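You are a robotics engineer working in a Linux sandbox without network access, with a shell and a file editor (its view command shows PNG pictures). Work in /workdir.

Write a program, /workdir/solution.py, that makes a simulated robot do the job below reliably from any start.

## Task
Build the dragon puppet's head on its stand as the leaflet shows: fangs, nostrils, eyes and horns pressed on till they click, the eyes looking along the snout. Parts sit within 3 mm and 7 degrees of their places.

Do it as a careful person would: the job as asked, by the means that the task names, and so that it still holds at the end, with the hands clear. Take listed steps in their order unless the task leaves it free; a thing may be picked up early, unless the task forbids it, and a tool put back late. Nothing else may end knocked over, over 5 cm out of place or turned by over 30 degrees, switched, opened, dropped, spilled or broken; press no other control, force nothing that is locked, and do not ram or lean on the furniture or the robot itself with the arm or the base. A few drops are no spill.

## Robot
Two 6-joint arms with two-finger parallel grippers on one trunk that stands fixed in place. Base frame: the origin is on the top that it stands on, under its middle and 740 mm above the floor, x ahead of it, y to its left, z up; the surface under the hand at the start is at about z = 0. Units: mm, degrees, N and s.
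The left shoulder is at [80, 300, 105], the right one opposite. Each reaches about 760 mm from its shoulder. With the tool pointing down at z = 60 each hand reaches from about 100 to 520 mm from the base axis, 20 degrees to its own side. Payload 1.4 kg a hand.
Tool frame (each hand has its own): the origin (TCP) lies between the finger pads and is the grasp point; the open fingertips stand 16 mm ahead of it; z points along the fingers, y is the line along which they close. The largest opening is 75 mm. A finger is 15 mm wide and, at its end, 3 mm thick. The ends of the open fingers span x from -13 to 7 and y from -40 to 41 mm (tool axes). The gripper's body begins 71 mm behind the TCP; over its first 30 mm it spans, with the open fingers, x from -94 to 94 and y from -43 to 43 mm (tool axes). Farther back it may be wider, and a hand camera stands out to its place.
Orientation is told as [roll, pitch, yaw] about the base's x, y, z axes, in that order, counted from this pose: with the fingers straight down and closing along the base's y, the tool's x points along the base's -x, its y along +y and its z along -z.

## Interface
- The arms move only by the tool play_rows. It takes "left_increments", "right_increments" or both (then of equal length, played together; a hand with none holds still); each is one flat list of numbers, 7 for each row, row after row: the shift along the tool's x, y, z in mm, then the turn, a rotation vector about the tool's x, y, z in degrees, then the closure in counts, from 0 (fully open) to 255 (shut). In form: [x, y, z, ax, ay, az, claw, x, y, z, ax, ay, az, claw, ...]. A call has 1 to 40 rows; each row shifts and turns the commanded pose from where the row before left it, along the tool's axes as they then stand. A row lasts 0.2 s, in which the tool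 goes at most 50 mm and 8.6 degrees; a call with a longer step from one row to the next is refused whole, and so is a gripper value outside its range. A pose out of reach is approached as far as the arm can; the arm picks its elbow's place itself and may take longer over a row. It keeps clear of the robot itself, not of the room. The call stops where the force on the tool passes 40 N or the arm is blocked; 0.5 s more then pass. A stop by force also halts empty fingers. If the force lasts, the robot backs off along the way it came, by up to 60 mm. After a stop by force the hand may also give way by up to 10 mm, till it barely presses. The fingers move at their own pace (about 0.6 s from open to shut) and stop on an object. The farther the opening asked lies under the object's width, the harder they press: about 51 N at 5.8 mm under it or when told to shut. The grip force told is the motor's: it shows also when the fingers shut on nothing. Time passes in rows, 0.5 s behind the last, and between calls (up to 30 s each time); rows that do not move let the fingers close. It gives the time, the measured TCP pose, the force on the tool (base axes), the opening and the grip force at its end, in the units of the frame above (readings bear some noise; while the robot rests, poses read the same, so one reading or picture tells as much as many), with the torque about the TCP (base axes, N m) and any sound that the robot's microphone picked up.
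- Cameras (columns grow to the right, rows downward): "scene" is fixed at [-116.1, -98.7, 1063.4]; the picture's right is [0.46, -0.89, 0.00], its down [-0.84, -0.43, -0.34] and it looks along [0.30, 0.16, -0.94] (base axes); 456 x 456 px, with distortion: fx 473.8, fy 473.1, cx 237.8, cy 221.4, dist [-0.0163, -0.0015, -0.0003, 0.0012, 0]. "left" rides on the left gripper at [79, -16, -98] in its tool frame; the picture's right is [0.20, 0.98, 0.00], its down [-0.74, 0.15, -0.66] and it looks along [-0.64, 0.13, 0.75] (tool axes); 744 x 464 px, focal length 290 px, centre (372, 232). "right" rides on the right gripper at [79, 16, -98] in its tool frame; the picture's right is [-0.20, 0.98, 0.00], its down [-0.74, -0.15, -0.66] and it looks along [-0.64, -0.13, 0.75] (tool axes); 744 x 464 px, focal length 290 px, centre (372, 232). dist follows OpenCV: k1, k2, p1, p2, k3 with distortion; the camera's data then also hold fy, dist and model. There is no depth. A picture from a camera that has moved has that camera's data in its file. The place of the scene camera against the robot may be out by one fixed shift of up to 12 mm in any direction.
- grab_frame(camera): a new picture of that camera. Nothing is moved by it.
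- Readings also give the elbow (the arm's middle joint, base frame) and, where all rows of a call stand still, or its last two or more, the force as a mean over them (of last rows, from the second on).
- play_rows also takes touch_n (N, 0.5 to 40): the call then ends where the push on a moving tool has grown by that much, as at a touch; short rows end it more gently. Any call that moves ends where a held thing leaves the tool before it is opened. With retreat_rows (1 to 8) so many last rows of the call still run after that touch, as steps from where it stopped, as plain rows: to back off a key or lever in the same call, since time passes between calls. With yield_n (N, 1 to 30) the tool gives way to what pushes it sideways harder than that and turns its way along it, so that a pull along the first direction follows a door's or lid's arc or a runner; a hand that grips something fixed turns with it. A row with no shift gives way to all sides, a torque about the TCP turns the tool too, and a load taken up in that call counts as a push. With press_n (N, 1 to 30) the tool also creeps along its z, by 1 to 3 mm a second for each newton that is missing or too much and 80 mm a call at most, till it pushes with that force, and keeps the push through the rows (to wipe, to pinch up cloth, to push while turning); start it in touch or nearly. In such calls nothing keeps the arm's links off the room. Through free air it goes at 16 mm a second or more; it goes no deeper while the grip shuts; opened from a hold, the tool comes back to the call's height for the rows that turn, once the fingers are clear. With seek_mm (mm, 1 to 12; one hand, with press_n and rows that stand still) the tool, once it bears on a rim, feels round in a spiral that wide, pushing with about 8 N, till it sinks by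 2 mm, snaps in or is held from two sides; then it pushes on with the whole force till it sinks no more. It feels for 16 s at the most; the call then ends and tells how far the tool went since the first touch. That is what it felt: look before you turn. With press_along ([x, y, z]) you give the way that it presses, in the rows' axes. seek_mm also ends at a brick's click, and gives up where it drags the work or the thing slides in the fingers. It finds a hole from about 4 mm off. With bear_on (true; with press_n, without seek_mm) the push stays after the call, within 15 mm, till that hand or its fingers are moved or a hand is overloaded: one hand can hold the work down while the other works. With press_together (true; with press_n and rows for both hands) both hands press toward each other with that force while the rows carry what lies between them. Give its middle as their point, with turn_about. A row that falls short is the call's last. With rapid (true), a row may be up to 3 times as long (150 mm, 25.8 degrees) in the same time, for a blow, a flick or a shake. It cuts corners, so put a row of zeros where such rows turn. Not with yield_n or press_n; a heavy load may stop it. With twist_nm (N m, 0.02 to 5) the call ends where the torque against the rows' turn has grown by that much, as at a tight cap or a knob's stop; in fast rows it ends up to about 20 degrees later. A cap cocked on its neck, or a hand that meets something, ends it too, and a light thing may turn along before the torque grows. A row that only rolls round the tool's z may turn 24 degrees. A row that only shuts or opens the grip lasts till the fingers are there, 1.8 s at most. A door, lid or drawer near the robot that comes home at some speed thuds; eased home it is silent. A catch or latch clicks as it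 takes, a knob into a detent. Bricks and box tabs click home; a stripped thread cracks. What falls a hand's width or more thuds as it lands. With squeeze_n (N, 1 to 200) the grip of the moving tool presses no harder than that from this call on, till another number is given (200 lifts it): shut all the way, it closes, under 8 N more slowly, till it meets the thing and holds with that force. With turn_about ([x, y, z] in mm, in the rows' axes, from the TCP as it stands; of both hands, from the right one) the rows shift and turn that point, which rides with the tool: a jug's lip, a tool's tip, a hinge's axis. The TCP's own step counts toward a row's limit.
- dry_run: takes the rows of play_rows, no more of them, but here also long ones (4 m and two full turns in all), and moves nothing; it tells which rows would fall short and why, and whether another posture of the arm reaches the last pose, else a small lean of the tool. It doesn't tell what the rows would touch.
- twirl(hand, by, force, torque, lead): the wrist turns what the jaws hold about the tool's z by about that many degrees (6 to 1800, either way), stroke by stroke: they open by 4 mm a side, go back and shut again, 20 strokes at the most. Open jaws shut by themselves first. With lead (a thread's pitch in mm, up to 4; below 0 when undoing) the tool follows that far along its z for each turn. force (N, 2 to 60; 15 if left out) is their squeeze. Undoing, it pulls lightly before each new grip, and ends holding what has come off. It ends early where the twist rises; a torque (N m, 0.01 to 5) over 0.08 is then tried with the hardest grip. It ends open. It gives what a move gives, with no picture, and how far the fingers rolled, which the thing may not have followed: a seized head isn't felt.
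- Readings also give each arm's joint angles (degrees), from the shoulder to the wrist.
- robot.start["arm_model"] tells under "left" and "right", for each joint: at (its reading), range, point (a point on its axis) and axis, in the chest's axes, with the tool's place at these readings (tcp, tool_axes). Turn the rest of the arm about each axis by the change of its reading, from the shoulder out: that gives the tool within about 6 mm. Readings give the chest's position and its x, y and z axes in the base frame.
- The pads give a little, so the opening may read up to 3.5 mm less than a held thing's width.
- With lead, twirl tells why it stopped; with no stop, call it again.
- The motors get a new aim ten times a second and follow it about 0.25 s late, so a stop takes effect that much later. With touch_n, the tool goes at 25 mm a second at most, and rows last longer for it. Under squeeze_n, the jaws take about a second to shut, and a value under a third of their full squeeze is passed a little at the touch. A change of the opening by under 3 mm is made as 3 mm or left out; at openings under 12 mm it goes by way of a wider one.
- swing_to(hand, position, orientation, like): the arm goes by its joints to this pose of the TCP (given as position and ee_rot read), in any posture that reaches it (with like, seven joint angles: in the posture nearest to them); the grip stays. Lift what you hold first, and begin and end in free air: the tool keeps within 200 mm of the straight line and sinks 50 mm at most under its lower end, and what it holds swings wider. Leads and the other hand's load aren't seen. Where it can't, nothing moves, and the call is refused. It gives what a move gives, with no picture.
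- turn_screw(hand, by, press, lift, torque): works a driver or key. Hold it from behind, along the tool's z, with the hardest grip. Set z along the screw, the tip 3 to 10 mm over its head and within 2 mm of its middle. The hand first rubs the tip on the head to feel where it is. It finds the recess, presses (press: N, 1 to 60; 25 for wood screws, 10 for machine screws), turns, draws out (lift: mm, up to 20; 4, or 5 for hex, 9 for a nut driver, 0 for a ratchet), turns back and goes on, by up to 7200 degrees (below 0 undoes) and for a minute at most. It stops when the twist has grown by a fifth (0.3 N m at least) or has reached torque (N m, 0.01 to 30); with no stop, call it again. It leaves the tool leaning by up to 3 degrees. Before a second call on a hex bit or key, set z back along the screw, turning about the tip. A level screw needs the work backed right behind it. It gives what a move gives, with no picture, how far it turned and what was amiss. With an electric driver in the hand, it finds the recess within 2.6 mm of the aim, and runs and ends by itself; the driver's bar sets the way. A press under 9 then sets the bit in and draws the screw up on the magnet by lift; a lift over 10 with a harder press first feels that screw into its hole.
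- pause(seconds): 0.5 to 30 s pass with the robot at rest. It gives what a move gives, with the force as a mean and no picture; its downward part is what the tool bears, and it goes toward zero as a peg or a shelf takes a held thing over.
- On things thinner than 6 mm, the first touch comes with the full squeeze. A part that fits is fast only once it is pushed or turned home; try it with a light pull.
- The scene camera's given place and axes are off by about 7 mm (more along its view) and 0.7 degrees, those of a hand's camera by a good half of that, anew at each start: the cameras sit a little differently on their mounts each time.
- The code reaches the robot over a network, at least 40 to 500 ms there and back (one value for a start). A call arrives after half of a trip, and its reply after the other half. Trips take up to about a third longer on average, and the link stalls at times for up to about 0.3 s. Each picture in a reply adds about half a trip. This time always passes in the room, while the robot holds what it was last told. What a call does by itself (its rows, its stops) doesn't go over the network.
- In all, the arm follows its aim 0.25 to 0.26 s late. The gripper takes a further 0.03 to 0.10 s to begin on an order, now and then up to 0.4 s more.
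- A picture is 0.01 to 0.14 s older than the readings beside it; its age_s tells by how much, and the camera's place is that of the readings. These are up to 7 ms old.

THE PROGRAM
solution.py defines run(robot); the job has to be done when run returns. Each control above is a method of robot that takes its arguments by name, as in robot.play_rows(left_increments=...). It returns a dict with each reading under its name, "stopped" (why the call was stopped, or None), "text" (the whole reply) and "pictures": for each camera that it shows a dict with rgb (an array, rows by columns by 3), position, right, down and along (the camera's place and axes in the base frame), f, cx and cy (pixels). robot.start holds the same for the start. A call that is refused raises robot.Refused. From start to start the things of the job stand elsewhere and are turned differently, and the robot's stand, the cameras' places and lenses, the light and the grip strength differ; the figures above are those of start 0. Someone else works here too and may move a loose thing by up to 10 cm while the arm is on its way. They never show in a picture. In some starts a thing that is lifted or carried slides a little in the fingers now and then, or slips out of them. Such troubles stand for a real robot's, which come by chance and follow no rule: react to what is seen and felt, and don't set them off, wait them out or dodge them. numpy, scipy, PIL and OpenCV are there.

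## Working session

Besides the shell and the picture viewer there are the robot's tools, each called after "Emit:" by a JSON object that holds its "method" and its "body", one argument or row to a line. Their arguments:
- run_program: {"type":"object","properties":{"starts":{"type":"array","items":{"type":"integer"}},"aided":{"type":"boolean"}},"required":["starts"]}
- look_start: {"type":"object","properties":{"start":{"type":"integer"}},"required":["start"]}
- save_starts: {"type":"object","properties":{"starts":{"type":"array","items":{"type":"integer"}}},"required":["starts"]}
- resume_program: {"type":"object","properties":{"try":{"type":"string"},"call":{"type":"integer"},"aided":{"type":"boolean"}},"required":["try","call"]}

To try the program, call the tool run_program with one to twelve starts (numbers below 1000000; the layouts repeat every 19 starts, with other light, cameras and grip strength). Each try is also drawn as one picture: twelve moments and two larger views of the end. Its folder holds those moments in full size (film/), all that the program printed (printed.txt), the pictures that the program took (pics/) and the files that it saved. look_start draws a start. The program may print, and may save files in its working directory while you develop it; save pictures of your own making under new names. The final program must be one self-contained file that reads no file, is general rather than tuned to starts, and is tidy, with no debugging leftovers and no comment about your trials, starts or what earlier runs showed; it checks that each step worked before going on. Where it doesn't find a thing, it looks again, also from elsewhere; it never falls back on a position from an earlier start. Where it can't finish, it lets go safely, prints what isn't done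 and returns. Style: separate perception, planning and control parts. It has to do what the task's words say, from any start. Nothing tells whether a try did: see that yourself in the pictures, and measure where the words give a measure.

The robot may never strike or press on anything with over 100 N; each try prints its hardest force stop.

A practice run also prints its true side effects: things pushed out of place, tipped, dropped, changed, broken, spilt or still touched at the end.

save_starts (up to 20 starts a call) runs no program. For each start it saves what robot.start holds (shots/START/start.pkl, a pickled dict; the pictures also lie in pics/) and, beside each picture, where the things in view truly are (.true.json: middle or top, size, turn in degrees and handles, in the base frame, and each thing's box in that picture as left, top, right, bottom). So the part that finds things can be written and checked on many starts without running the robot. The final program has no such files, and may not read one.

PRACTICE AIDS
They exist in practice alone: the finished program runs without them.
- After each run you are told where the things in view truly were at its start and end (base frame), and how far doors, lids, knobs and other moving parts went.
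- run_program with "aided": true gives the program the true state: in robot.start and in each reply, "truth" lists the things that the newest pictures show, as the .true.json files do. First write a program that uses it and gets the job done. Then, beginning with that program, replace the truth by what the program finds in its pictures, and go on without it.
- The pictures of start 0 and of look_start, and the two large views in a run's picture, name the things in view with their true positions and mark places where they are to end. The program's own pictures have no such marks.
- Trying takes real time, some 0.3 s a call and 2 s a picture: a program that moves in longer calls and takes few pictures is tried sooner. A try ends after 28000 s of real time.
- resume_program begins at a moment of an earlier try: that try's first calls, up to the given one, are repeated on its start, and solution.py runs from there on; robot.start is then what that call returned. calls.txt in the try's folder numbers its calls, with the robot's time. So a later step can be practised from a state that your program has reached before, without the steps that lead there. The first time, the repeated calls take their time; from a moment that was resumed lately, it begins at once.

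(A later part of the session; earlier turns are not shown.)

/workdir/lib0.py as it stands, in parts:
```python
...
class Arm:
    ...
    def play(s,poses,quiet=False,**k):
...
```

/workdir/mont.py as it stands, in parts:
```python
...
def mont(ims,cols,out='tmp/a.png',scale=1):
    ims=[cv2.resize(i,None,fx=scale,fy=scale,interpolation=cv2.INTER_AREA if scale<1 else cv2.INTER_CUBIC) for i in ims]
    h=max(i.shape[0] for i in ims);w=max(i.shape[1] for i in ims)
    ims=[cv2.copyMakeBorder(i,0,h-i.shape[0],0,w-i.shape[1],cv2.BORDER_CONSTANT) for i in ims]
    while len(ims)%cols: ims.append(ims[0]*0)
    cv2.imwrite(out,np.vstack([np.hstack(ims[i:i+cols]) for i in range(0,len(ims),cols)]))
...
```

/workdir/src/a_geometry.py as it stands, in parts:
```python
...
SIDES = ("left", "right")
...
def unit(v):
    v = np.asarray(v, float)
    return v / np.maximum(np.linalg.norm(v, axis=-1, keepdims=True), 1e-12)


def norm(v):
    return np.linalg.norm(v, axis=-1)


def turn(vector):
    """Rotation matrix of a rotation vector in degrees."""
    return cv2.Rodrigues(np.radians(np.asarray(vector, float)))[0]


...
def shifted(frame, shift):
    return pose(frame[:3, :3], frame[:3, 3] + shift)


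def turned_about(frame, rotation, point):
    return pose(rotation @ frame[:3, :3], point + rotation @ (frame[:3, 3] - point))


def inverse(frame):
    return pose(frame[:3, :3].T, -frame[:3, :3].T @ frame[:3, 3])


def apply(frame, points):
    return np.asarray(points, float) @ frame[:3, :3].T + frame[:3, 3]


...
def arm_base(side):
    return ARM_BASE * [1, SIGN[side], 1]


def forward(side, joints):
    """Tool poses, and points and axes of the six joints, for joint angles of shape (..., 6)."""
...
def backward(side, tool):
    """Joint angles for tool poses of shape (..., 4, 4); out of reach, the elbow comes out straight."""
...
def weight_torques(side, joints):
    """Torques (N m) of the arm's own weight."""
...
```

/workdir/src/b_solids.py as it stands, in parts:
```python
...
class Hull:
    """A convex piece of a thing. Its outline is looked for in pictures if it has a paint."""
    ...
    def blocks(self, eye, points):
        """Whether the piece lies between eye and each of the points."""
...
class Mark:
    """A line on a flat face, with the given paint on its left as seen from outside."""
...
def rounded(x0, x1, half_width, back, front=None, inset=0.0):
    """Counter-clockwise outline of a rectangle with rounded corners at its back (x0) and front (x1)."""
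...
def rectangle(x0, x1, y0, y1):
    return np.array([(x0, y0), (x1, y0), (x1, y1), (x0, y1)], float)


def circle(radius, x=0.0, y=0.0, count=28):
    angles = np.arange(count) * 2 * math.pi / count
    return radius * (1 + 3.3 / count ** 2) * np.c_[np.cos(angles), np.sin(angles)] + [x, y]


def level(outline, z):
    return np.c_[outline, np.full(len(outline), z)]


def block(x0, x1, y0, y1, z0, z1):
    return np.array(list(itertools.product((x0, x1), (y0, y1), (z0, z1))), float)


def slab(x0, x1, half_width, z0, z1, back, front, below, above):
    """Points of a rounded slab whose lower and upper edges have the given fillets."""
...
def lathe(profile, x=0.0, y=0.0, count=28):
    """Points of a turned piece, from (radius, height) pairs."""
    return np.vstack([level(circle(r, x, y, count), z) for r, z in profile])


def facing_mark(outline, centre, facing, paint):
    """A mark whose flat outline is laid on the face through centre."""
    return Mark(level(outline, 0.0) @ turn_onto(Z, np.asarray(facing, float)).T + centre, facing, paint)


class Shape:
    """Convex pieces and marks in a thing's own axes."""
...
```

```bash
cd /workdir; cat > src/d_fitting.py <<'E'


# ======================================================================
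# Perception: fitting outlines to the edges in pictures
# ======================================================================

class Unknown:
    """Numbers to be estimated, with what is believed of them beforehand."""

    def __init__(self, spread, expected=0.0):
        spread = np.asarray(spread, float)
        self.weight = np.diag(spread ** -2.0)
        self.expected = expected + np.zeros(len(spread))
        self.value = self.expected.copy()
        self.covariance = np.diag(spread ** 2.0)


def twists(axes, points):
    """Motion (turn, shift of the origin) for one degree about each axis through its point."""
    return np.radians(np.vstack([axes.T, np.cross(points, axes).T]))


def slides(axes):
    return np.vstack([np.zeros((3, len(axes))), axes.T])


class Frame:
    """A pose that may ride on a parent, and may be off by an unknown turn about a pivot and a shift."""

    def __init__(self, nominal, error=None, pivot=(0, 0, 0), parent=None):
        self.nominal, self.error, self.parent = nominal, error, parent
        self.pivot = apply(nominal, pivot)

    def local(self):
        if self.error is None:
            return self.nominal
        return shifted(turned_about(self.nominal, turn(self.error.value[:3]), self.pivot), self.error.value[3:])

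    def pose(self):
        return self.local() if self.parent is None else self.parent.pose() @ self.local()

    def rates(self):
        """For each unknown, how the frame moves with it."""
        out = [] if self.parent is None else self.parent.rates()
        if self.error is not None:
            above = np.eye(4) if self.parent is None else self.parent.pose()
            axes = above[:3, :3].T
            pivot = apply(above, self.pivot + self.error.value[3:])
            out = out + [(self.error, np.hstack([twists(axes, pivot), slides(axes)]))]
        return out


class ArmErrors:
    """How an arm and its camera truly lie against their readings."""

    def __init__(self, side, mount):
        self.side, self.mount = side, mount
        self.offsets = Unknown([1.5, 1.5, 1.5, 4.0, 3.0, 6.0])
        self.footing = Unknown([0.3, 0.3, 0.01, 15.0, 15.0, 10.0])
        self.sag = Unknown([0.001, 0.03, 0.03, 0.2, 0.2, 0.001], SAG)
        self.slack = Unknown([0.1, 0.05, 0.05, 0.1, 0.1, 0.1], SLACK)
        self.seating = Unknown([0.4, 0.4, 0.4, 3.0, 3.0, 3.0])
        self.ground = Frame(np.eye(4), self.footing, arm_base(side))
        self.unknowns = [self.offsets, self.footing, self.sag, self.slack, self.seating]


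SAG = np.zeros(6)
SLACK = np.zeros(6)


class ToolFrame:
    """The true pose of a tool at one reading of its joints."""

    def __init__(self, errors, joints, drift, spread=0.15):
        self.errors, self.joints, self.drift = errors, joints, drift
        self.load = weight_torques(errors.side, joints)
        self.play = Unknown([spread] * 6)
        self.cache = None, None

    def true_joints(self):
        e = self.errors
        return self.joints + e.offsets.value + e.sag.value * self.load + e.slack.value * self.drift + self.play.value

    def chain(self):
        joints = self.true_joints()
        key = joints.tobytes() + self.errors.footing.value.tobytes()
        if self.cache[0] != key:
            ground = self.errors.ground.pose()
            tool, points, axes = forward(self.errors.side, joints)
            self.cache = key, (ground @ tool, apply(ground, points), axes @ ground[:3, :3].T)
        return self.cache[1]

    def pose(self):
        return self.chain()[0]

    def rates(self):
        _, points, axes = self.chain()
        e, joint = self.errors, twists(axes, points)
        return e.ground.rates() + [(e.offsets, joint), (e.sag, joint * self.load),
                                   (e.slack, joint * self.drift), (self.play, joint)]


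class Body:
    """A shape at a place."""

    def __init__(self, kind, shape, frame):
        self.kind, self.shape, self.frame = kind, shape, frame

    def pose(self):
        return self.frame.pose()

    def centre(self):
        return apply(self.pose(), self.shape.centre)


def tint(colour):
    """Redness and blueness against green, and brightness, all as logarithms."""
    log = np.log(colour + 4.0)
    return np.stack([log[..., 0] - log[..., 1], log[..., 2] - log[..., 1], np.log(colour.mean(-1) + 4.0)], -1)


def likeness(tints, paint):
    """How much (0 to 1) tints look like a paint."""
    red, blue, slant, along, across, darkest, brightest = PAINTS[paint]
    a, b = tints[..., 0] - red, tints[..., 1] - blue
    cos, sin = math.cos(math.radians(slant)), math.sin(math.radians(slant))
    light = tints[..., 2]
    beyond = np.maximum(0, np.maximum(math.log(darkest) - light, light - math.log(brightest)))
    distance = ((a * cos + b * sin) / along) ** 2 + ((b * cos - a * sin) / across) ** 2 + (beyond / 0.15) ** 2
    return 1 / (1 + (distance / 6) ** 3)


class View:
    """A picture with its camera's frame and the bodies that were there when it was taken."""

    def __init__(self, image, focal, middle, frame, bodies=(), tool=None):
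        self.image, self.focal, self.middle = image, focal, np.asarray(middle, float)
        self.frame, self.bodies, self.tool = frame, list(bodies), tool
        self.size = np.array(image.shape[1::-1])

    def eye(self):
        return self.frame.pose()[:3, 3]

    def project(self, points, camera=None):
        """Pixels and depths of points."""
        camera = self.frame.pose() if camera is None else camera
        local = (np.asarray(points, float) - camera[:3, 3]) @ camera[:3, :3]
        return self.focal * local[..., :2] / np.maximum(local[..., 2:], 1.0) + self.middle, local[..., 2]

    def rays(self, pixels):
        flat = (np.asarray(pixels, float) - self.middle) / self.focal
        return unit(np.concatenate([flat, np.ones_like(flat[..., :1])], -1) @ self.frame.pose()[:3, :3].T)

    def on_level(self, pixels, height):
        """Where the rays through pixels meet a height."""
        rays, eye = self.rays(pixels), self.eye()
        return eye + rays * ((height - eye[2]) / np.minimum(rays[..., 2:], -1e-3))

    def frames(self, pixels, depth, border=4):
        return (depth > 15) & (pixels >= border).all(-1) & (pixels < self.size - 1 - border).all(-1)

    def colours(self, pixels):
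        shape = pixels.shape[:-1]
        if not pixels.size:
            return np.zeros(shape + (3,), np.float32)
        maps = pixels.reshape(-1, shape[-1], 2).astype(np.float32)
        return cv2.remap(self.image, maps, None, cv2.INTER_LINEAR, borderMode=cv2.BORDER_REPLICATE).reshape(shape + (3,))


def hidden(eye, points, placed, skip=None, owners=None):
    """Which points cannot be seen from eye; placed lists (shape, pose). A point's own hull is passed over."""
    out = np.zeros(len(points), bool)
    lengths = norm(points - eye)
    rays = (points - eye) / lengths[:, None]

    def near(centre, radius):
        along = np.clip(rays @ (centre - eye), 0, lengths)
        return norm(eye + rays * along[:, None] - centre) < radius

    for index, (shape, frame) in enumerate(placed):
        close = near(apply(frame, shape.centre), shape.radius) & ~out
        if not close.any():
            continue
        back = inverse(frame)
        local, local_eye = apply(back, points), apply(back, eye)
        for number, hull in enumerate(shape.hulls):
            test = close & ~out
            if len(shape.hulls) > 1:
                test &= near(apply(frame, hull.centre), hull.radius)
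            if index == skip:
                test &= owners != number
            if test.any():
                out[test] = hull.blocks(local_eye, local[test])
    return out


class Outline:
    """Points on the visible outline of a body in a view, and the picture's edges next to them."""

    def __init__(self, view, body, placed, spacing=3.0, most=260):
        self.view, self.body = view, body
        camera, frame = view.frame.pose(), body.pose()
        eye = apply(inverse(frame), camera[:3, 3])
        features = body.shape.hulls + body.shape.marks
        pieces = [feature.outline(eye) + (number,) for number, feature in enumerate(features) if feature.paint]
        start, end, inside = (np.vstack([piece[k] for piece in pieces]) for k in range(3))
        owner = np.concatenate([np.full(len(piece[0]), piece[3]) for piece in pieces])
        sight = (start + end) / 2 - eye
        lengths = view.focal * norm(np.cross(end - start, sight)) / np.maximum((sight * sight).sum(1), 100.0)
        lengths = np.where(lengths > 120, np.sqrt(120 * lengths), lengths)
        total = np.cumsum(lengths)
        step = max(spacing, total[-1] / most) if len(total) else spacing
        along = np.arange(step / 2, total[-1] if len(total) else 0, step)
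        edge = np.searchsorted(total, along)
        share = 1 - (total[edge] - along) / lengths[edge]
        start, end, inside, owner = start[edge], end[edge], inside[edge], owner[edge]
        local = start + (end - start) * share[:, None]
        outward = unit(np.cross(end - start, local - eye))
        outward *= np.where(((local - inside) * outward).sum(1) < 0, -1, 1)[:, None]
        points, outward = apply(frame, local), outward @ frame[:3, :3].T
        pixels, depth = view.project(points, camera)
        keep = np.nonzero(view.frames(pixels, depth))[0]
        self.framed = len(keep)
        if len(keep):
            sight = camera[:3, 3] - points[keep]
            lifted = points[keep] + 1.2 * unit(sight)
            aside = outward[keep] * (1.6 * depth[keep] / view.focal)[:, None]
            own = next((k for k, (shape, other) in enumerate(placed)
                        if shape is body.shape and np.array_equal(other, frame)), None)
            on_mark = (owner[keep] >= len(body.shape.hulls))[:, None]
            lifted = lifted + 0.15 * sight * 0
            covered = hidden(camera[:3, 3], np.vstack([lifted + aside * ~on_mark, lifted - aside * ~on_mark]),
                             placed, own, np.tile(owner[keep], 2))
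            keep = keep[~covered.reshape(2, -1).any(0)]
        self.start, self.end, self.share = start[keep], end[keep], share[keep]
        self.local, self.owner, self.pixels = local[keep], owner[keep], pixels[keep]
        self.normals = unit((outward[keep] @ camera[:3, :3])[:, :2])
        self.paints = np.array([feature.paint or "" for feature in features])[self.owner]
        self.offsets, self.trust = np.zeros(len(keep)), np.zeros(len(keep))

    def search(self, width):
        """Finds, across the outline, the likeliest edge that has the body's paint on its inner side."""
        if not len(self.local):
            return self
        grain = 0.5 if width < 7 else 1.0
        steps = np.arange(-math.ceil(width) - 3, math.ceil(width) + 3.01, grain)
        lines = self.pixels[:, None] + self.normals[:, None] * steps[:, None]
        along = (self.normals @ [[0, 1], [-1, 0]])[:, None] * 0.8
        colour = sum(self.view.colours(lines + k * along) for k in (-1, 0, 1)) / 3
        one, two = int(1 / grain), int(2 / grain)
        change = np.zeros_like(colour)
        change[:, one:-one] = colour[:, 2 * one:] - colour[:, :-2 * one]
        grey = change.mean(-1, keepdims=True)
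        strength = np.sqrt(0.7 * grey[..., 0] ** 2 + ((change - grey) ** 2).sum(-1))
        tints, like = tint(colour), np.zeros(strength.shape)
        for paint in set(self.paints):
            like[self.paints == paint] = likeness(tints[self.paints == paint], paint)
        core = slice(two, -two)
        inner = np.maximum(like[:, :-2 * two], like[:, two - one:-two - one] * 0.5)
        outer = like[:, 2 * two:]
        contrast = strength[:, core] / (colour[:, core].mean(-1) + 40)
        peak = ((strength[:, core] >= strength[:, two - 1:-two - 1])
                & (strength[:, core] > strength[:, two + 1:len(steps) - two + 1]))
        quality = peak * inner * (1 - 0.6 * outer) * contrast ** 2 / (contrast ** 2 + 0.1 ** 2)
        best = (quality * np.exp(-0.5 * (steps[core] / (0.7 * width)) ** 2)).argmax(1)
        rows = np.arange(len(best))
        low, mid, high = (strength[rows, best + two + k * one] for k in (-1, 0, 1))
        self.offsets = steps[best + two] + np.clip(0.5 * (low - high) / np.minimum(low - 2 * mid + high, -1e-6), -0.6, 0.6)
        self.trust = np.where(quality[rows, best] > 0.12, quality[rows, best], 0)
        self.targets = self.pixels + self.normals * self.offsets[:, None]
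        return self

    def misfit(self):
        """How far the outline lies beyond the edges (pixels), and how that grows as the body moves."""
        camera = self.view.frame.pose()
        points = apply(self.body.pose(), self.local)
        pixels, depth = self.view.project(points, camera)
        flat = (pixels - self.view.middle) / self.view.focal
        pull = np.c_[self.normals, -(self.normals * flat).sum(1)] * (self.view.focal / np.maximum(depth, 1))[:, None]
        pull = pull @ camera[:3, :3].T
        return ((pixels - self.targets) * self.normals).sum(1), np.c_[np.cross(points, pull), pull]

    def agreeing(self, within=1.2):
        return (self.trust > 0) & (np.abs(self.offsets) < within)


def outlines(view, bodies, width, **options):
    """The searched outlines of those bodies that show in the view."""
    placed = [(body.shape, body.pose()) for body in view.bodies]
    camera, out = view.frame.pose(), []
    for body in bodies:
        if body not in view.bodies:
            continue
        local = apply(inverse(camera), body.centre())
        if (np.abs(local[:2]) - 1.6 * body.shape.radius < local[2] * view.size / view.focal * 0.55).all():
            outline = Outline(view, body, placed, **options)
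            if len(outline.local):
                out.append(outline.search(width))
    return out


class Equations:
    """Normal equations of a least-squares step in some unknowns."""

    def __init__(self, unknowns):
        self.unknowns = list({id(unknown): unknown for unknown in unknowns}.values())
        ends = np.cumsum([0] + [len(unknown.value) for unknown in self.unknowns])
        self.slots = {id(u): slice(a, b) for u, a, b in zip(self.unknowns, ends, ends[1:])}
        self.matrix, self.gradient = np.zeros((ends[-1], ends[-1])), np.zeros(ends[-1])
        for unknown in self.unknowns:
            slot = self.slots[id(unknown)]
            self.matrix[slot, slot] = unknown.weight
            self.gradient[slot] = unknown.weight @ (unknown.value - unknown.expected)

    def motion(self, frame):
        out = np.zeros((6, len(self.gradient)))
        for unknown, rate in frame.rates():
            if id(unknown) in self.slots:
                out[:, self.slots[id(unknown)]] += rate
        return out

    def add(self, misfit, rows, weights, motion):
        used = np.nonzero(np.abs(motion).max(0) > 1e-9)[0]
        motion, weighted = motion[:, used], rows.T * weights
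        self.matrix[np.ix_(used, used)] += motion.T @ (weighted @ rows) @ motion
        self.gradient[used] += motion.T @ (weighted @ misfit)

    def solve(self):
        covariance = np.linalg.inv(self.matrix)
        step = -covariance @ self.gradient
        for unknown in self.unknowns:
            slot = self.slots[id(unknown)]
            unknown.value = unknown.value + step[slot]
            unknown.covariance = covariance[slot, slot]


def edge_weights(outline, misfit, scale):
    """Weights of an outline's edges. Their errors are alike, so many count for less than their number."""
    weights = outline.trust / (1 + (misfit / scale) ** 2) ** 2
    return weights / (0.35 ** 2 + 0.1 * scale ** 2) / (1 + weights.sum() / 60)


def adjust(views, bodies, unknowns, widths=(6, 4, 2.5, 2), **options):
    """Moves the unknowns till the outlines of the bodies lie on the edges of the views."""
    found = []
    for width in widths:
        found = [outline for view in views for outline in outlines(view, bodies, width, **options)]
        for scale in (width, 0.6 * width, 0.4 * width):
            equations = Equations(unknowns)
            cameras = {id(view): equations.motion(view.frame) for view in views}
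            for outline in found:
                misfit, rows = outline.misfit()
                motion = equations.motion(outline.body.frame) - cameras[id(outline.view)]
                equations.add(misfit, rows, edge_weights(outline, misfit, scale), motion)
            equations.solve()
    for outline in found:
        outline.offsets = -outline.misfit()[0]
    return found
E
sed -i '/lifted = lifted + 0.15 \* sight \* 0/d' src/d_fitting.py
cat > pkit.py <<'E'
# parametric kit for offline model fitting
P0=dict(
 st_l=100,st_w=45,st_h=12,st_r=15,st_f=1.5,po_x=60,po_r=14,po_h=56,sp_r=3.8,sp_h=65,
 j_x0=-120,j_x1=120,j_w=25,j_h=16,j_rb=5,j_rf=20,j_f=3,j_fb=3,jb_x0=-120,jb_x1=6,jb_w=26,jb_z0=16,jb_h=38,jb_r=5,jb_f=2,
 pk_x1=113,pk_w=20.5,pk_r=15,po0=-112,po1=-78,po_w=15.5,h_x=-95,h_z=27,h_r=3.2,
 f_x0=55,f_x1=95,f_y=16.5,t_x0=26,t_x1=82,peg_r=2.5,f_h=6,t_h=8,
 s_x0=-124,s_x1=12,s_w=28,s_z0=18,s_h=56,s_r=8,s_f=4,s_fb=3,n_x1=124,n_w=24,n_z0=18,n_h=40,n_r=18,n_f=4,
 np_x=105,np_y=12,np_h=7,e_x=-3,e_y=15,e_h=8,hp_x=-41,hp_y=17,hp_h=8,
 cs0=31,cs1=88,cs_w=2.2,es0=-84,es1=-64,es_y=17.5,es_w=2.2,fs_x=-111,fs_l=18,fs_w=2.2,
 fa_r0=6,fa_r1=5.9,fa_z1=7,fa_r2=4.3,fa_z2=12.5,fa_r3=.8,fa_h=18,
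 ey_n=9,ey_r=12,ey_z=14.5,ir_r=7.3,ir_x=10,ir_z=14.5,pu_r=4,pu_x=12,
 no_r0=7.5,no_r1=8,no_z1=5,no_r2=7.6,no_z2=9,no_r3=6,no_h=12,no_d=3.7,
 ho_r0=8,ho_r1=7.7,ho_z1=15,ho_r2=5.3,ho_z2=33,ho_r3=1,ho_h=52,
 pi_r=7.5,pi_h=14,pi_s=3,pi_l=63,
 to_l=62,to_w=8,to_h=10,to_r=7,to_f=1.5,to_a=-54,to_b=2,to_hr=2.8,
 cr_w=28,cr_s=21,cr_tx=18,cr_t=33,cr_vx=9,cr_v=22,cr_h=38,
 ea_w0=10,ea_z0=8,ea_w1=14,ea_z1=24,ea_w2=9,ea_z2=37,ea_h=48,
 fr_r=58,fr_z=14,fr_v=47,fr_t=18,fr_tz=10,
 m_x0=200,m_x1=485,m_y0=-338,m_y1=514,ra_x0=390,ra_x1=485,ra_y0=-292,ra_y1=-108,ra_h=21,
 g0a=-6,g0b=0,g0t=2.5,g1a=-13,g1b=3,g1t=5,g2a=-25,g2b=0,g2t=12,g3a=-45,g3b=-8,g3t=22,g4a=-70,g4b=-18,g4t=34,g_z=16)
def peg(P,x,y,z,h): r=P['peg_r']; return Hull(lathe([(r,z),(r,z+h-.8),(r-.6,z+h)],x,y,16),'peg')
def plate(outline,paint,base):
    pts=np.array(outline,float); m=[]
    for s in(1,-1):
        q=np.c_[pts[:,0]*-s,np.full(len(pts),2.*s),pts[:,1]]
        m.append(Mark(q,Y*s,paint,closed=False))
    return Shape([Hull(np.vstack([np.c_[b[:,0],np.full(len(b),s),b[:,1]] for s in(-2,2)])) for b in [np.array(b,float) for b in base]],m)
def kit(P,only=None):
    class A: pass
    p=A(); p.__dict__=P; K={}
    def want(k): return only is None or k in only
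    if want('stand'): K['stand']=Shape([Hull(slab(-p.st_l,p.st_l,p.st_w,0,p.st_h,p.st_r,p.st_r,p.st_f,p.st_f),'slate')]+[h for x in(-p.po_x,p.po_x) for h in(Hull(lathe([(p.po_r,p.st_h),(p.po_r,p.po_h)],x),'wood'),Hull(lathe([(p.sp_r,p.po_h),(p.sp_r,p.sp_h-1),(p.sp_r-.8,p.sp_h)],x),'steel'))])
    if want('jaw'):
        pk=rounded(0,p.pk_x1,p.pk_w,1,p.pk_r); pk=level(np.roll(pk,-12,0),p.j_h)
        K['jaw']=Shape([Hull(slab(p.j_x0,p.j_x1,p.j_w,0,p.j_h,p.j_rb,p.j_rf,p.j_fb,p.j_f),'olive'),Hull(slab(p.jb_x0,p.jb_x1,p.jb_w,p.jb_z0,p.jb_h,p.jb_r,p.jb_r,.3,p.jb_f),'green')]+[peg(P,x,y,p.j_h,p.f_h) for x in(p.f_x0,p.f_x1) for y in(-p.f_y,p.f_y)]+[peg(P,x,0,p.j_h,p.t_h) for x in(p.t_x0,p.t_x1)],
        [Mark(pk[3:-3],Z,'pink',False),Mark(level(rectangle(p.po0,p.po1,-p.po_w,p.po_w)[::-1],p.jb_h),Z,'green')]+[facing_mark(circle(p.h_r,count=16)[::-1],[p.h_x,s*p.jb_w,p.h_z],s*Y,'green') for s in(1,-1)])
    if want('skull'): K['skull']=Shape([Hull(slab(p.s_x0,p.s_x1,p.s_w,p.s_z0,p.s_h,p.s_r,p.s_r,p.s_fb,p.s_f),'green'),Hull(slab(0,p.n_x1,p.n_w,p.n_z0,p.n_h,4,p.n_r,p.s_fb,p.n_f),'green'),Hull(np.array([(x,y,z) for x,z in((10,40),(28,40),(12,57)) for y in(-21,21)]))]+
        [peg(P,x,s*y,z,h) for x,y,z,h in((p.np_x,p.np_y,p.n_h,p.np_h),(p.e_x,p.e_y,p.s_h,p.e_h),(p.hp_x,p.hp_y,p.s_h,p.hp_h)) for s in(1,-1)],
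        [Mark(level(r[::-1],z),Z,'green') for r,z in[(rectangle(p.cs0,p.cs1,-p.cs_w,p.cs_w),p.n_h),(rectangle(p.fs_x-p.fs_w,p.fs_x+p.fs_w,-p.fs_l,p.fs_l),p.s_h)]+[(rectangle(p.es0,p.es1,s*p.es_y-p.es_w,s*p.es_y+p.es_w),p.s_h) for s in(1,-1)]])
    if want('fang'): K['fang']=Shape([Hull(lathe([(p.fa_r0,0),(p.fa_r1,p.fa_z1),(p.fa_r2,p.fa_z2),(p.fa_r3,p.fa_h)]),'white')])
    if want('eye'): K['eye']=Shape([Hull(lathe([(p.ey_r*math.sin(a),p.ey_z-p.ey_r*math.cos(a)) for a in np.radians(np.linspace(45,175,12))]),'white'),Hull(lathe([(p.ey_n,0),(p.ey_n,7)]),'white')],[facing_mark(circle(p.ir_r),[p.ir_x,0,p.ir_z],X,'iris'),facing_mark(circle(p.pu_r)[::-1],[p.pu_x,0,p.ir_z],X,'iris')])
    if want('nostril'): K['nostril']=Shape([Hull(lathe([(p.no_r0,0),(p.no_r1,p.no_z1),(p.no_r2,p.no_z2),(p.no_r3,p.no_h)]),'lime')],[Mark(level(circle(p.no_d)[::-1],p.no_h),Z,'lime')])
    if want('horn'): K['horn']=Shape([Hull(lathe([(p.ho_r0,0),(p.ho_r1,p.ho_z1),(p.ho_r2,p.ho_z2),(p.ho_r3,p.ho_h)]),'yellow')])
    if want('pin'): K['pin']=Shape([Hull(lathe([(p.pi_r,p.pi_l-p.pi_h),(p.pi_r,p.pi_l-.8),(p.pi_r-.8,p.pi_l)]),'yellow'),Hull(lathe([(p.pi_s-1,0),(p.pi_s,1.5),(p.pi_s,p.pi_l-p.pi_h)]),'yellow')])
    if want('tongue'): K['tongue']=Shape([Hull(slab(-p.to_l,p.to_l,p.to_w,0,p.to_h,2,p.to_r,p.to_f,p.to_f),'red')],[Mark(level(circle(p.to_hr,x,count=16)[::-1],p.to_h),Z,'red') for x in(p.to_a,p.to_b)])
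    def sym(h): return h+[(-x,z) for x,z in h[-2::-1]]
    if want('crest'): K['crest']=plate(sym([(p.cr_w,0),(p.cr_w,p.cr_s),(p.cr_tx,p.cr_t),(p.cr_vx,p.cr_v),(0,p.cr_h)]),'orange',[[(-27,0),(27,0),(27,21),(-27,21)]])
    if want('ear'): o=sym([(p.ea_w0,0),(p.ea_w0,p.ea_z0),(p.ea_w1,p.ea_z1),(p.ea_w2,p.ea_z2),(0,p.ea_h)]);K['ear']=plate(o,'purple',[[(x*.9,z*.97) for x,z in o]])
    if want('frill'):
        o=[(p.fr_t,0),(p.fr_t,p.fr_tz)]+[((p.fr_v,p.fr_r)[k%2]*math.cos(k*math.pi/14),p.fr_z+(p.fr_v,p.fr_r)[k%2]*math.sin(k*math.pi/14)) for k in range(1,8)]
        K['frill']=plate(sym(o),'red',[sym([(17,0),(42,32),(20,55),(0,58)])])
    if want('mat'): K['mat']=Shape([Hull(block(p.m_x0,p.m_x1,p.m_y0,p.m_y1,0,8.9))],[Mark(level(rectangle(p.m_x0,p.m_x1,p.m_y0,p.m_y1),9),Z,'blue')])
    if want('rack'): K['rack']=Shape([Hull(block(p.ra_x0,p.ra_x1,p.ra_y0,p.ra_y1,9,p.ra_h),'wood')])
    for s,n in((1,'fingerA'),(-1,'fingerB')):
        if want(n):
            secs=[block(P[f'g{i}a'],P[f'g{i}b'],0,s*P[f'g{i}t'],z,z) for i,z in enumerate((p.g_z,4,-15,-40,-66))]
            K[n]=Shape([Hull(np.vstack(secs[i:i+2]),'black') for i in range(4)])
    return K
PAINTS=dict(slate=(.05,-.03,0,.08,.08,15,110),wood=(.26,-.42,-55,.12,.06,30,255),peg=(.26,-.45,-55,.15,.1,30,255),steel=(.05,-.05,-50,.12,.06,40,255),olive=(-.02,-.85,90,.25,.08,25,255),green=(-.38,-.6,45,.2,.1,15,255),pink=(.6,0,0,.15,.08,30,255),white=(.06,-.1,-55,.09,.04,45,255),iris=(.3,-1.3,90,.4,.12,30,255),lime=(-.12,-.9,80,.3,.1,20,255),yellow=(.2,-1.,90,.25,.1,20,255),red=(1.,-.05,0,.3,.12,20,255),orange=(.65,-.8,-50,.2,.12,25,255),purple=(.35,.6,60,.2,.12,15,255),blue=(-.15,.25,-60,.12,.06,12,160),black=(.1,-.08,-45,.15,.1,4,75))
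E
cat > dev.py <<'E'
import pickle,sys,os
for f in('src/a_geometry.py','src/b_solids.py','pkit.py','src/d_fitting.py'): exec(compile(open(f).read(),f,'exec'))
from mont import *
np.set_printoptions(suppress=True,linewidth=190,precision=2)
def campose(p):
    u,_,v=np.linalg.svd(np.stack([p['right'],p['down'],p['along']],1)); return pose(u@v,p['position'])
def draw(view,found,s=2,crop=None):
    im=(255*(np.clip(view.image,0,255)/255.)**.7).astype(np.uint8)[:,:,::-1]; im=cv2.resize(im,None,fx=s,fy=s,interpolation=cv2.INTER_CUBIC)
    for o in found:
        if o.view is not view: continue
        px=view.project(apply(o.body.pose(),o.local))[0]
        for u,t,a in zip(px,o.trust,o.agreeing()):
            cv2.circle(im,tuple(np.round((u+.5)*s*4-2).astype(int)),3 if s<3 else 5,(0,255,0) if a else (0,255,255) if t>0 else (0,0,255),-1,cv2.LINE_AA,2)
    if crop is not None:
        c,r=crop; im=cv2.getRectSubPix(im,(2*r*s,2*r*s),tuple(float(x) for x in (np.array(c)+.5)*s))
    return np.ascontiguousarray(im[::-1,::-1])
E
cat > fit1.py <<'E'
exec(open('dev.py').read())
log=pickle.load(open('runs/006_start0/log.pkl','rb'));ba=pickle.load(open('tmp/ba.pkl','rb'))
P=dict(P0); 
if os.path.exists('tmp/P.pkl'): P.update(pickle.load(open('tmp/P.pkl','rb')))
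K=kit(P)
E_={}
for k,side in enumerate(SIDES):
    c,C=ba['MT'][side]; e=ArmErrors(side,pose(C,c)); g=ba['g'][k]; e.offsets.value=g[:6].copy(); e.footing.value[3:]=[19,3.3,0]; e.seating.value=np.r_[C@g[9:],g[6:9]]; E_[side]=e
def B(kind,T,sr=0,sp=0): 
    sh=K[kind]; return Body(kind,sh,Frame(T,Unknown([sr]*3+[sp]*3) if sp else None,sh.centre))
def at(kind,c,R): return pose(R,np.array(c)-R@K[kind].centre)
H=turn(Z*90)
def lying(yaw,tilt): return turn(Z*yaw)@turn(Y*tilt)
W=[B('stand',pose(H,[370,95,9])),B('jaw',pose(H,[345,372,9])),B('skull',pose(H,[440,379,12])),B('mat',np.eye(4)),B('rack',np.eye(4)),
 B('crest',pose(H,[410,-145,12])),B('ear',pose(H,[410,-220,12])),B('ear',pose(H,[410,-270,12])),B('frill',pose(H,[465,-195,12]))]
for b in W[1:3]: b.frame=Frame(b.frame.nominal,Unknown([.01,.01,.01,.3,.3,.01]))
W+=[B('nostril',pose(None,[328,-162,9]),.01,.4),B('nostril',pose(None,[151,-183,0]),.01,.4),B('eye',pose(turn(Z*159),[338,-268,9]),1,.4),B('eye',pose(turn(Z*264),[358,-363,0]),1,.4)]
import json
ANG=json.load(open('tmp/ang.json')) if os.path.exists('tmp/ang.json') else {}
small=[('fang',(298,338,15),90),('fang',(217,43,15),90),('fang',(208,295,15),90),('fang',(515,383,6),90),('horn',(295,-100,15),98),('pin',(328,-61,15),84),('tongue',(198,429,14),-13)]
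views=[]
for i,l in enumerate(log):
    e=E_[l['side']]; cam=campose(l['pic']); q=backward(l['side'],cam@inverse(e.mount))
    prev=log[i-1]['q'] if i and log[i-1]['side']==l['side'] else q
    tool=ToolFrame(e,q,np.clip((l['qc']-q)/.1,-1,1),.25); im=cv2.GaussianBlur(l['pic']['rgb'].astype(np.float32),(0,0),.6)
    fg=[Body(n,K[n],Frame(pose(None,[0,s*l['open']/2,0]),parent=tool)) for s,n in((1,'fingerA'),(-1,'fingerB'))]
    palm=Body('palm',Shape([Hull(block(-94,-8,-72,72,-110,-64))]),Frame(np.eye(4),parent=tool))
    v=View(im,289.6,(371.5,231.5),Frame(e.mount,e.seating,parent=tool),W+fg+[palm],tool); v.fg=fg; v.i=i; views.append(v)
E
cat > t1.py <<'E'
exec(open('fit1.py').read())
t=time.time()
U=[u for e in E_.values() for u in(e.offsets,e.footing,e.seating)]
f=adjust(views,W,U,(12,8,6)); print(time.time()-t)
for e in E_.values(): print(e.offsets.value,e.footing.value,e.seating.value)
f=adjust(views,W,U+[v.tool.play for v in views],(6,4,3))
f+=[o for v in views for o in outlines(v,v.fg,5)]
mont([draw(views[i],f,1)[140:] for i in(4,9,24,16,55,45)],2)
pickle.dump(([u.value for e in E_.values() for u in e.unknowns],[v.tool.play.value for v in views]),open('tmp/cal.pkl','wb'))
E
python3 t1.py 2>&1 | tail
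```

```text
4.62312126159668
[-0.09  0.52  0.36  3.6  -0.76  3.9 ] [-0.57 -0.94  0.   17.55  2.95 -7.06] [-0.39  0.32 -0.12 -5.77  3.42 -2.92]
[-0.29 -0.39  0.24  4.46 -0.68 -6.8 ] [-0.92  0.08 -0.   19.6   5.66 -5.  ] [-0.24  0.12  0.01 -0.79 -1.21 -1.7 ]
```

View /workdir/tmp/a.png

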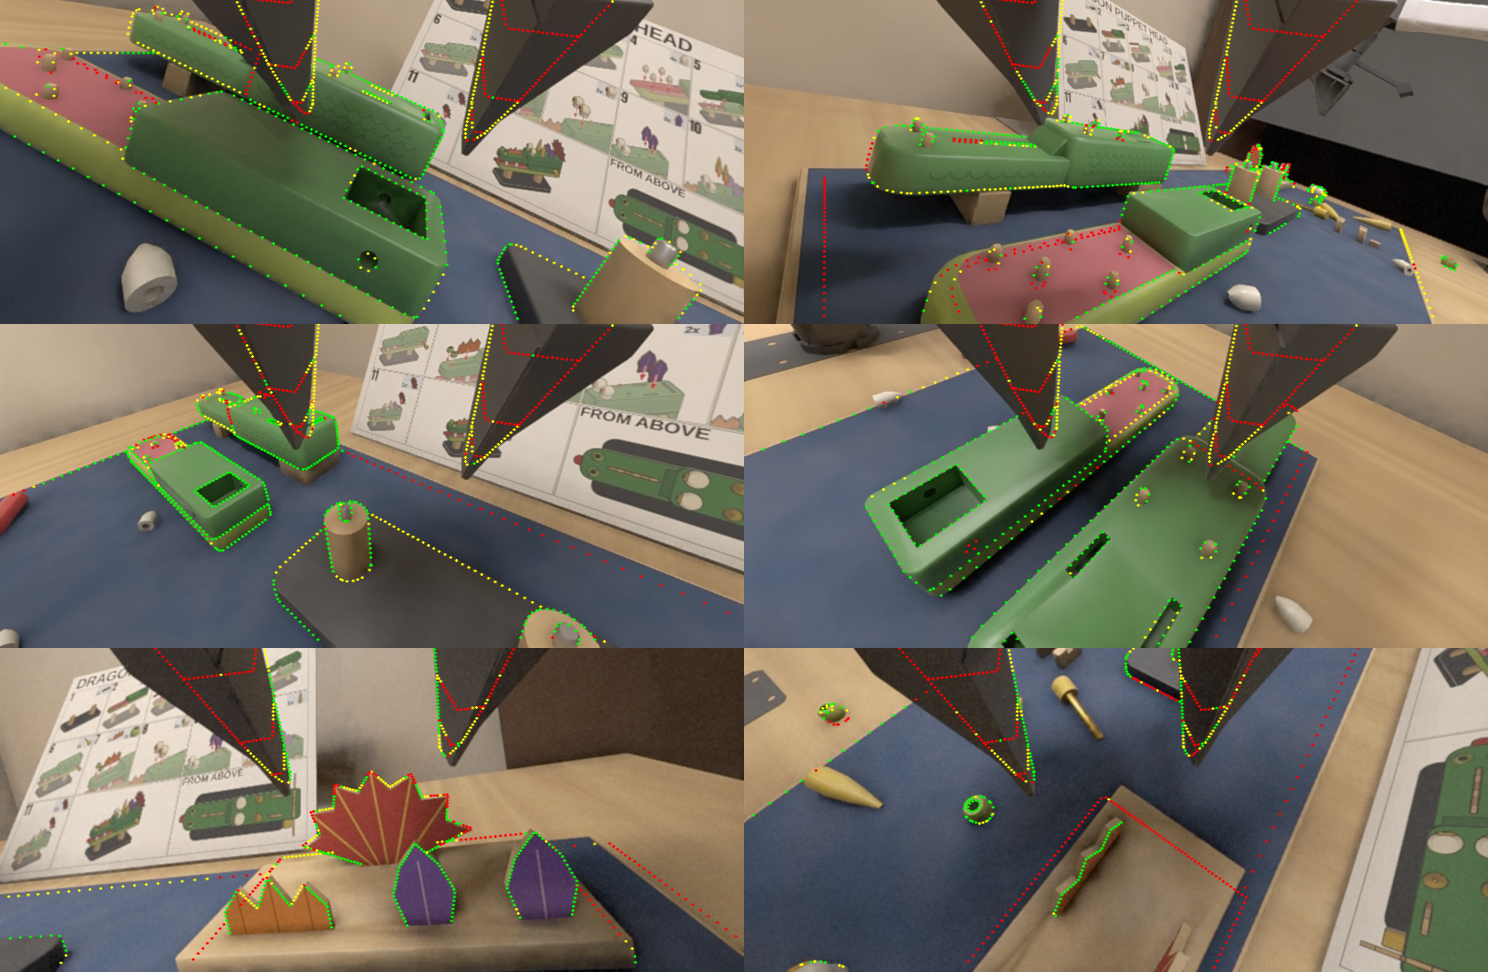

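```bash
cd /workdir && ls -la . src tmp | head -120
```

```text
.:
total 108
drwxr-xr-x  8 agent agent 4096 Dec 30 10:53 .
drwxr-xr-x 22 root  root  4096 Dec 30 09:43 ..
-rw-r--r--  1 agent agent  972 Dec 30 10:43 an1.py
-rw-r--r--  1 agent agent 1754 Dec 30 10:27 col0.py
-rw-r--r--  1 agent agent 1011 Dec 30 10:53 dev.py
-rw-r--r--  1 agent agent 2134 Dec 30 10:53 fit1.py
-rw-r--r--  1 agent agent 2822 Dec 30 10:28 gen.py
-rw-r--r--  1 agent agent 1764 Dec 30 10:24 kin.py
-rw-r--r--  1 agent agent 1988 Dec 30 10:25 lib0.py
-rw-r--r--  1 agent agent 1460 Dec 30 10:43 main0.py
-rw-r--r--  1 agent agent 1301 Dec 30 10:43 mont.py
-rw-r--r--  1 agent agent 1616 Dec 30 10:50 ortho.py
drwxr-xr-x  2 agent agent 4096 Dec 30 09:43 pics
-rw-r--r--  1 agent agent 6390 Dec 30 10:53 pkit.py
drwxr-xr-x  8 agent agent 4096 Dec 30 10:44 runs
-rw-r--r--  1 agent agent 1721 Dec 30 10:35 sfm1.py
-rw-r--r--  1 agent agent 4428 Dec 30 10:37 sfm2.py
drwxr-xr-x 21 agent agent 4096 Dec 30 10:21 shots
-rw-r--r--  1 agent agent 5212 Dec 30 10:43 solution.py
drwxr-xr-x  2 agent agent 4096 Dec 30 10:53 src
drwxr-xr-x  3 agent agent 4096 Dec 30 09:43 start0
-rw-r--r--  1 agent agent  532 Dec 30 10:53 t1.py
drwxr-xr-x  2 agent agent 4096 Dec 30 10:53 tmp

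src:
total 44
drwxr-xr-x 2 agent agent  4096 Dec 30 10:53 .
drwxr-xr-x 8 agent agent  4096 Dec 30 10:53 ..
-rw-r--r-- 1 agent agent  6848 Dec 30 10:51 a_geometry.py
-rw-r--r-- 1 agent agent  5145 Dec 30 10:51 b_solids.py
-rw-r--r-- 1 agent agent 16537 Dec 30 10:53 d_fitting.py

tmp:
total 6904
drwxr-xr-x 2 agent agent    4096 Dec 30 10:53 .
drwxr-xr-x 8 agent agent    4096 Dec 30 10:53 ..
-rw-r--r-- 1 agent agent 1850809 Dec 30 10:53 a.png
-rw-r--r-- 1 agent agent 3433807 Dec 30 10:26 b.png
-rw-r--r-- 1 agent agent  561610 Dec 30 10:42 ba.pkl
-rw-r--r-- 1 agent agent    7572 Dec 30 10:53 cal.pkl
-rw-r--r-- 1 agent agent    5820 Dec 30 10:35 m.png
-rw-r--r-- 1 agent agent 1190814 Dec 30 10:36 match.pkl
```

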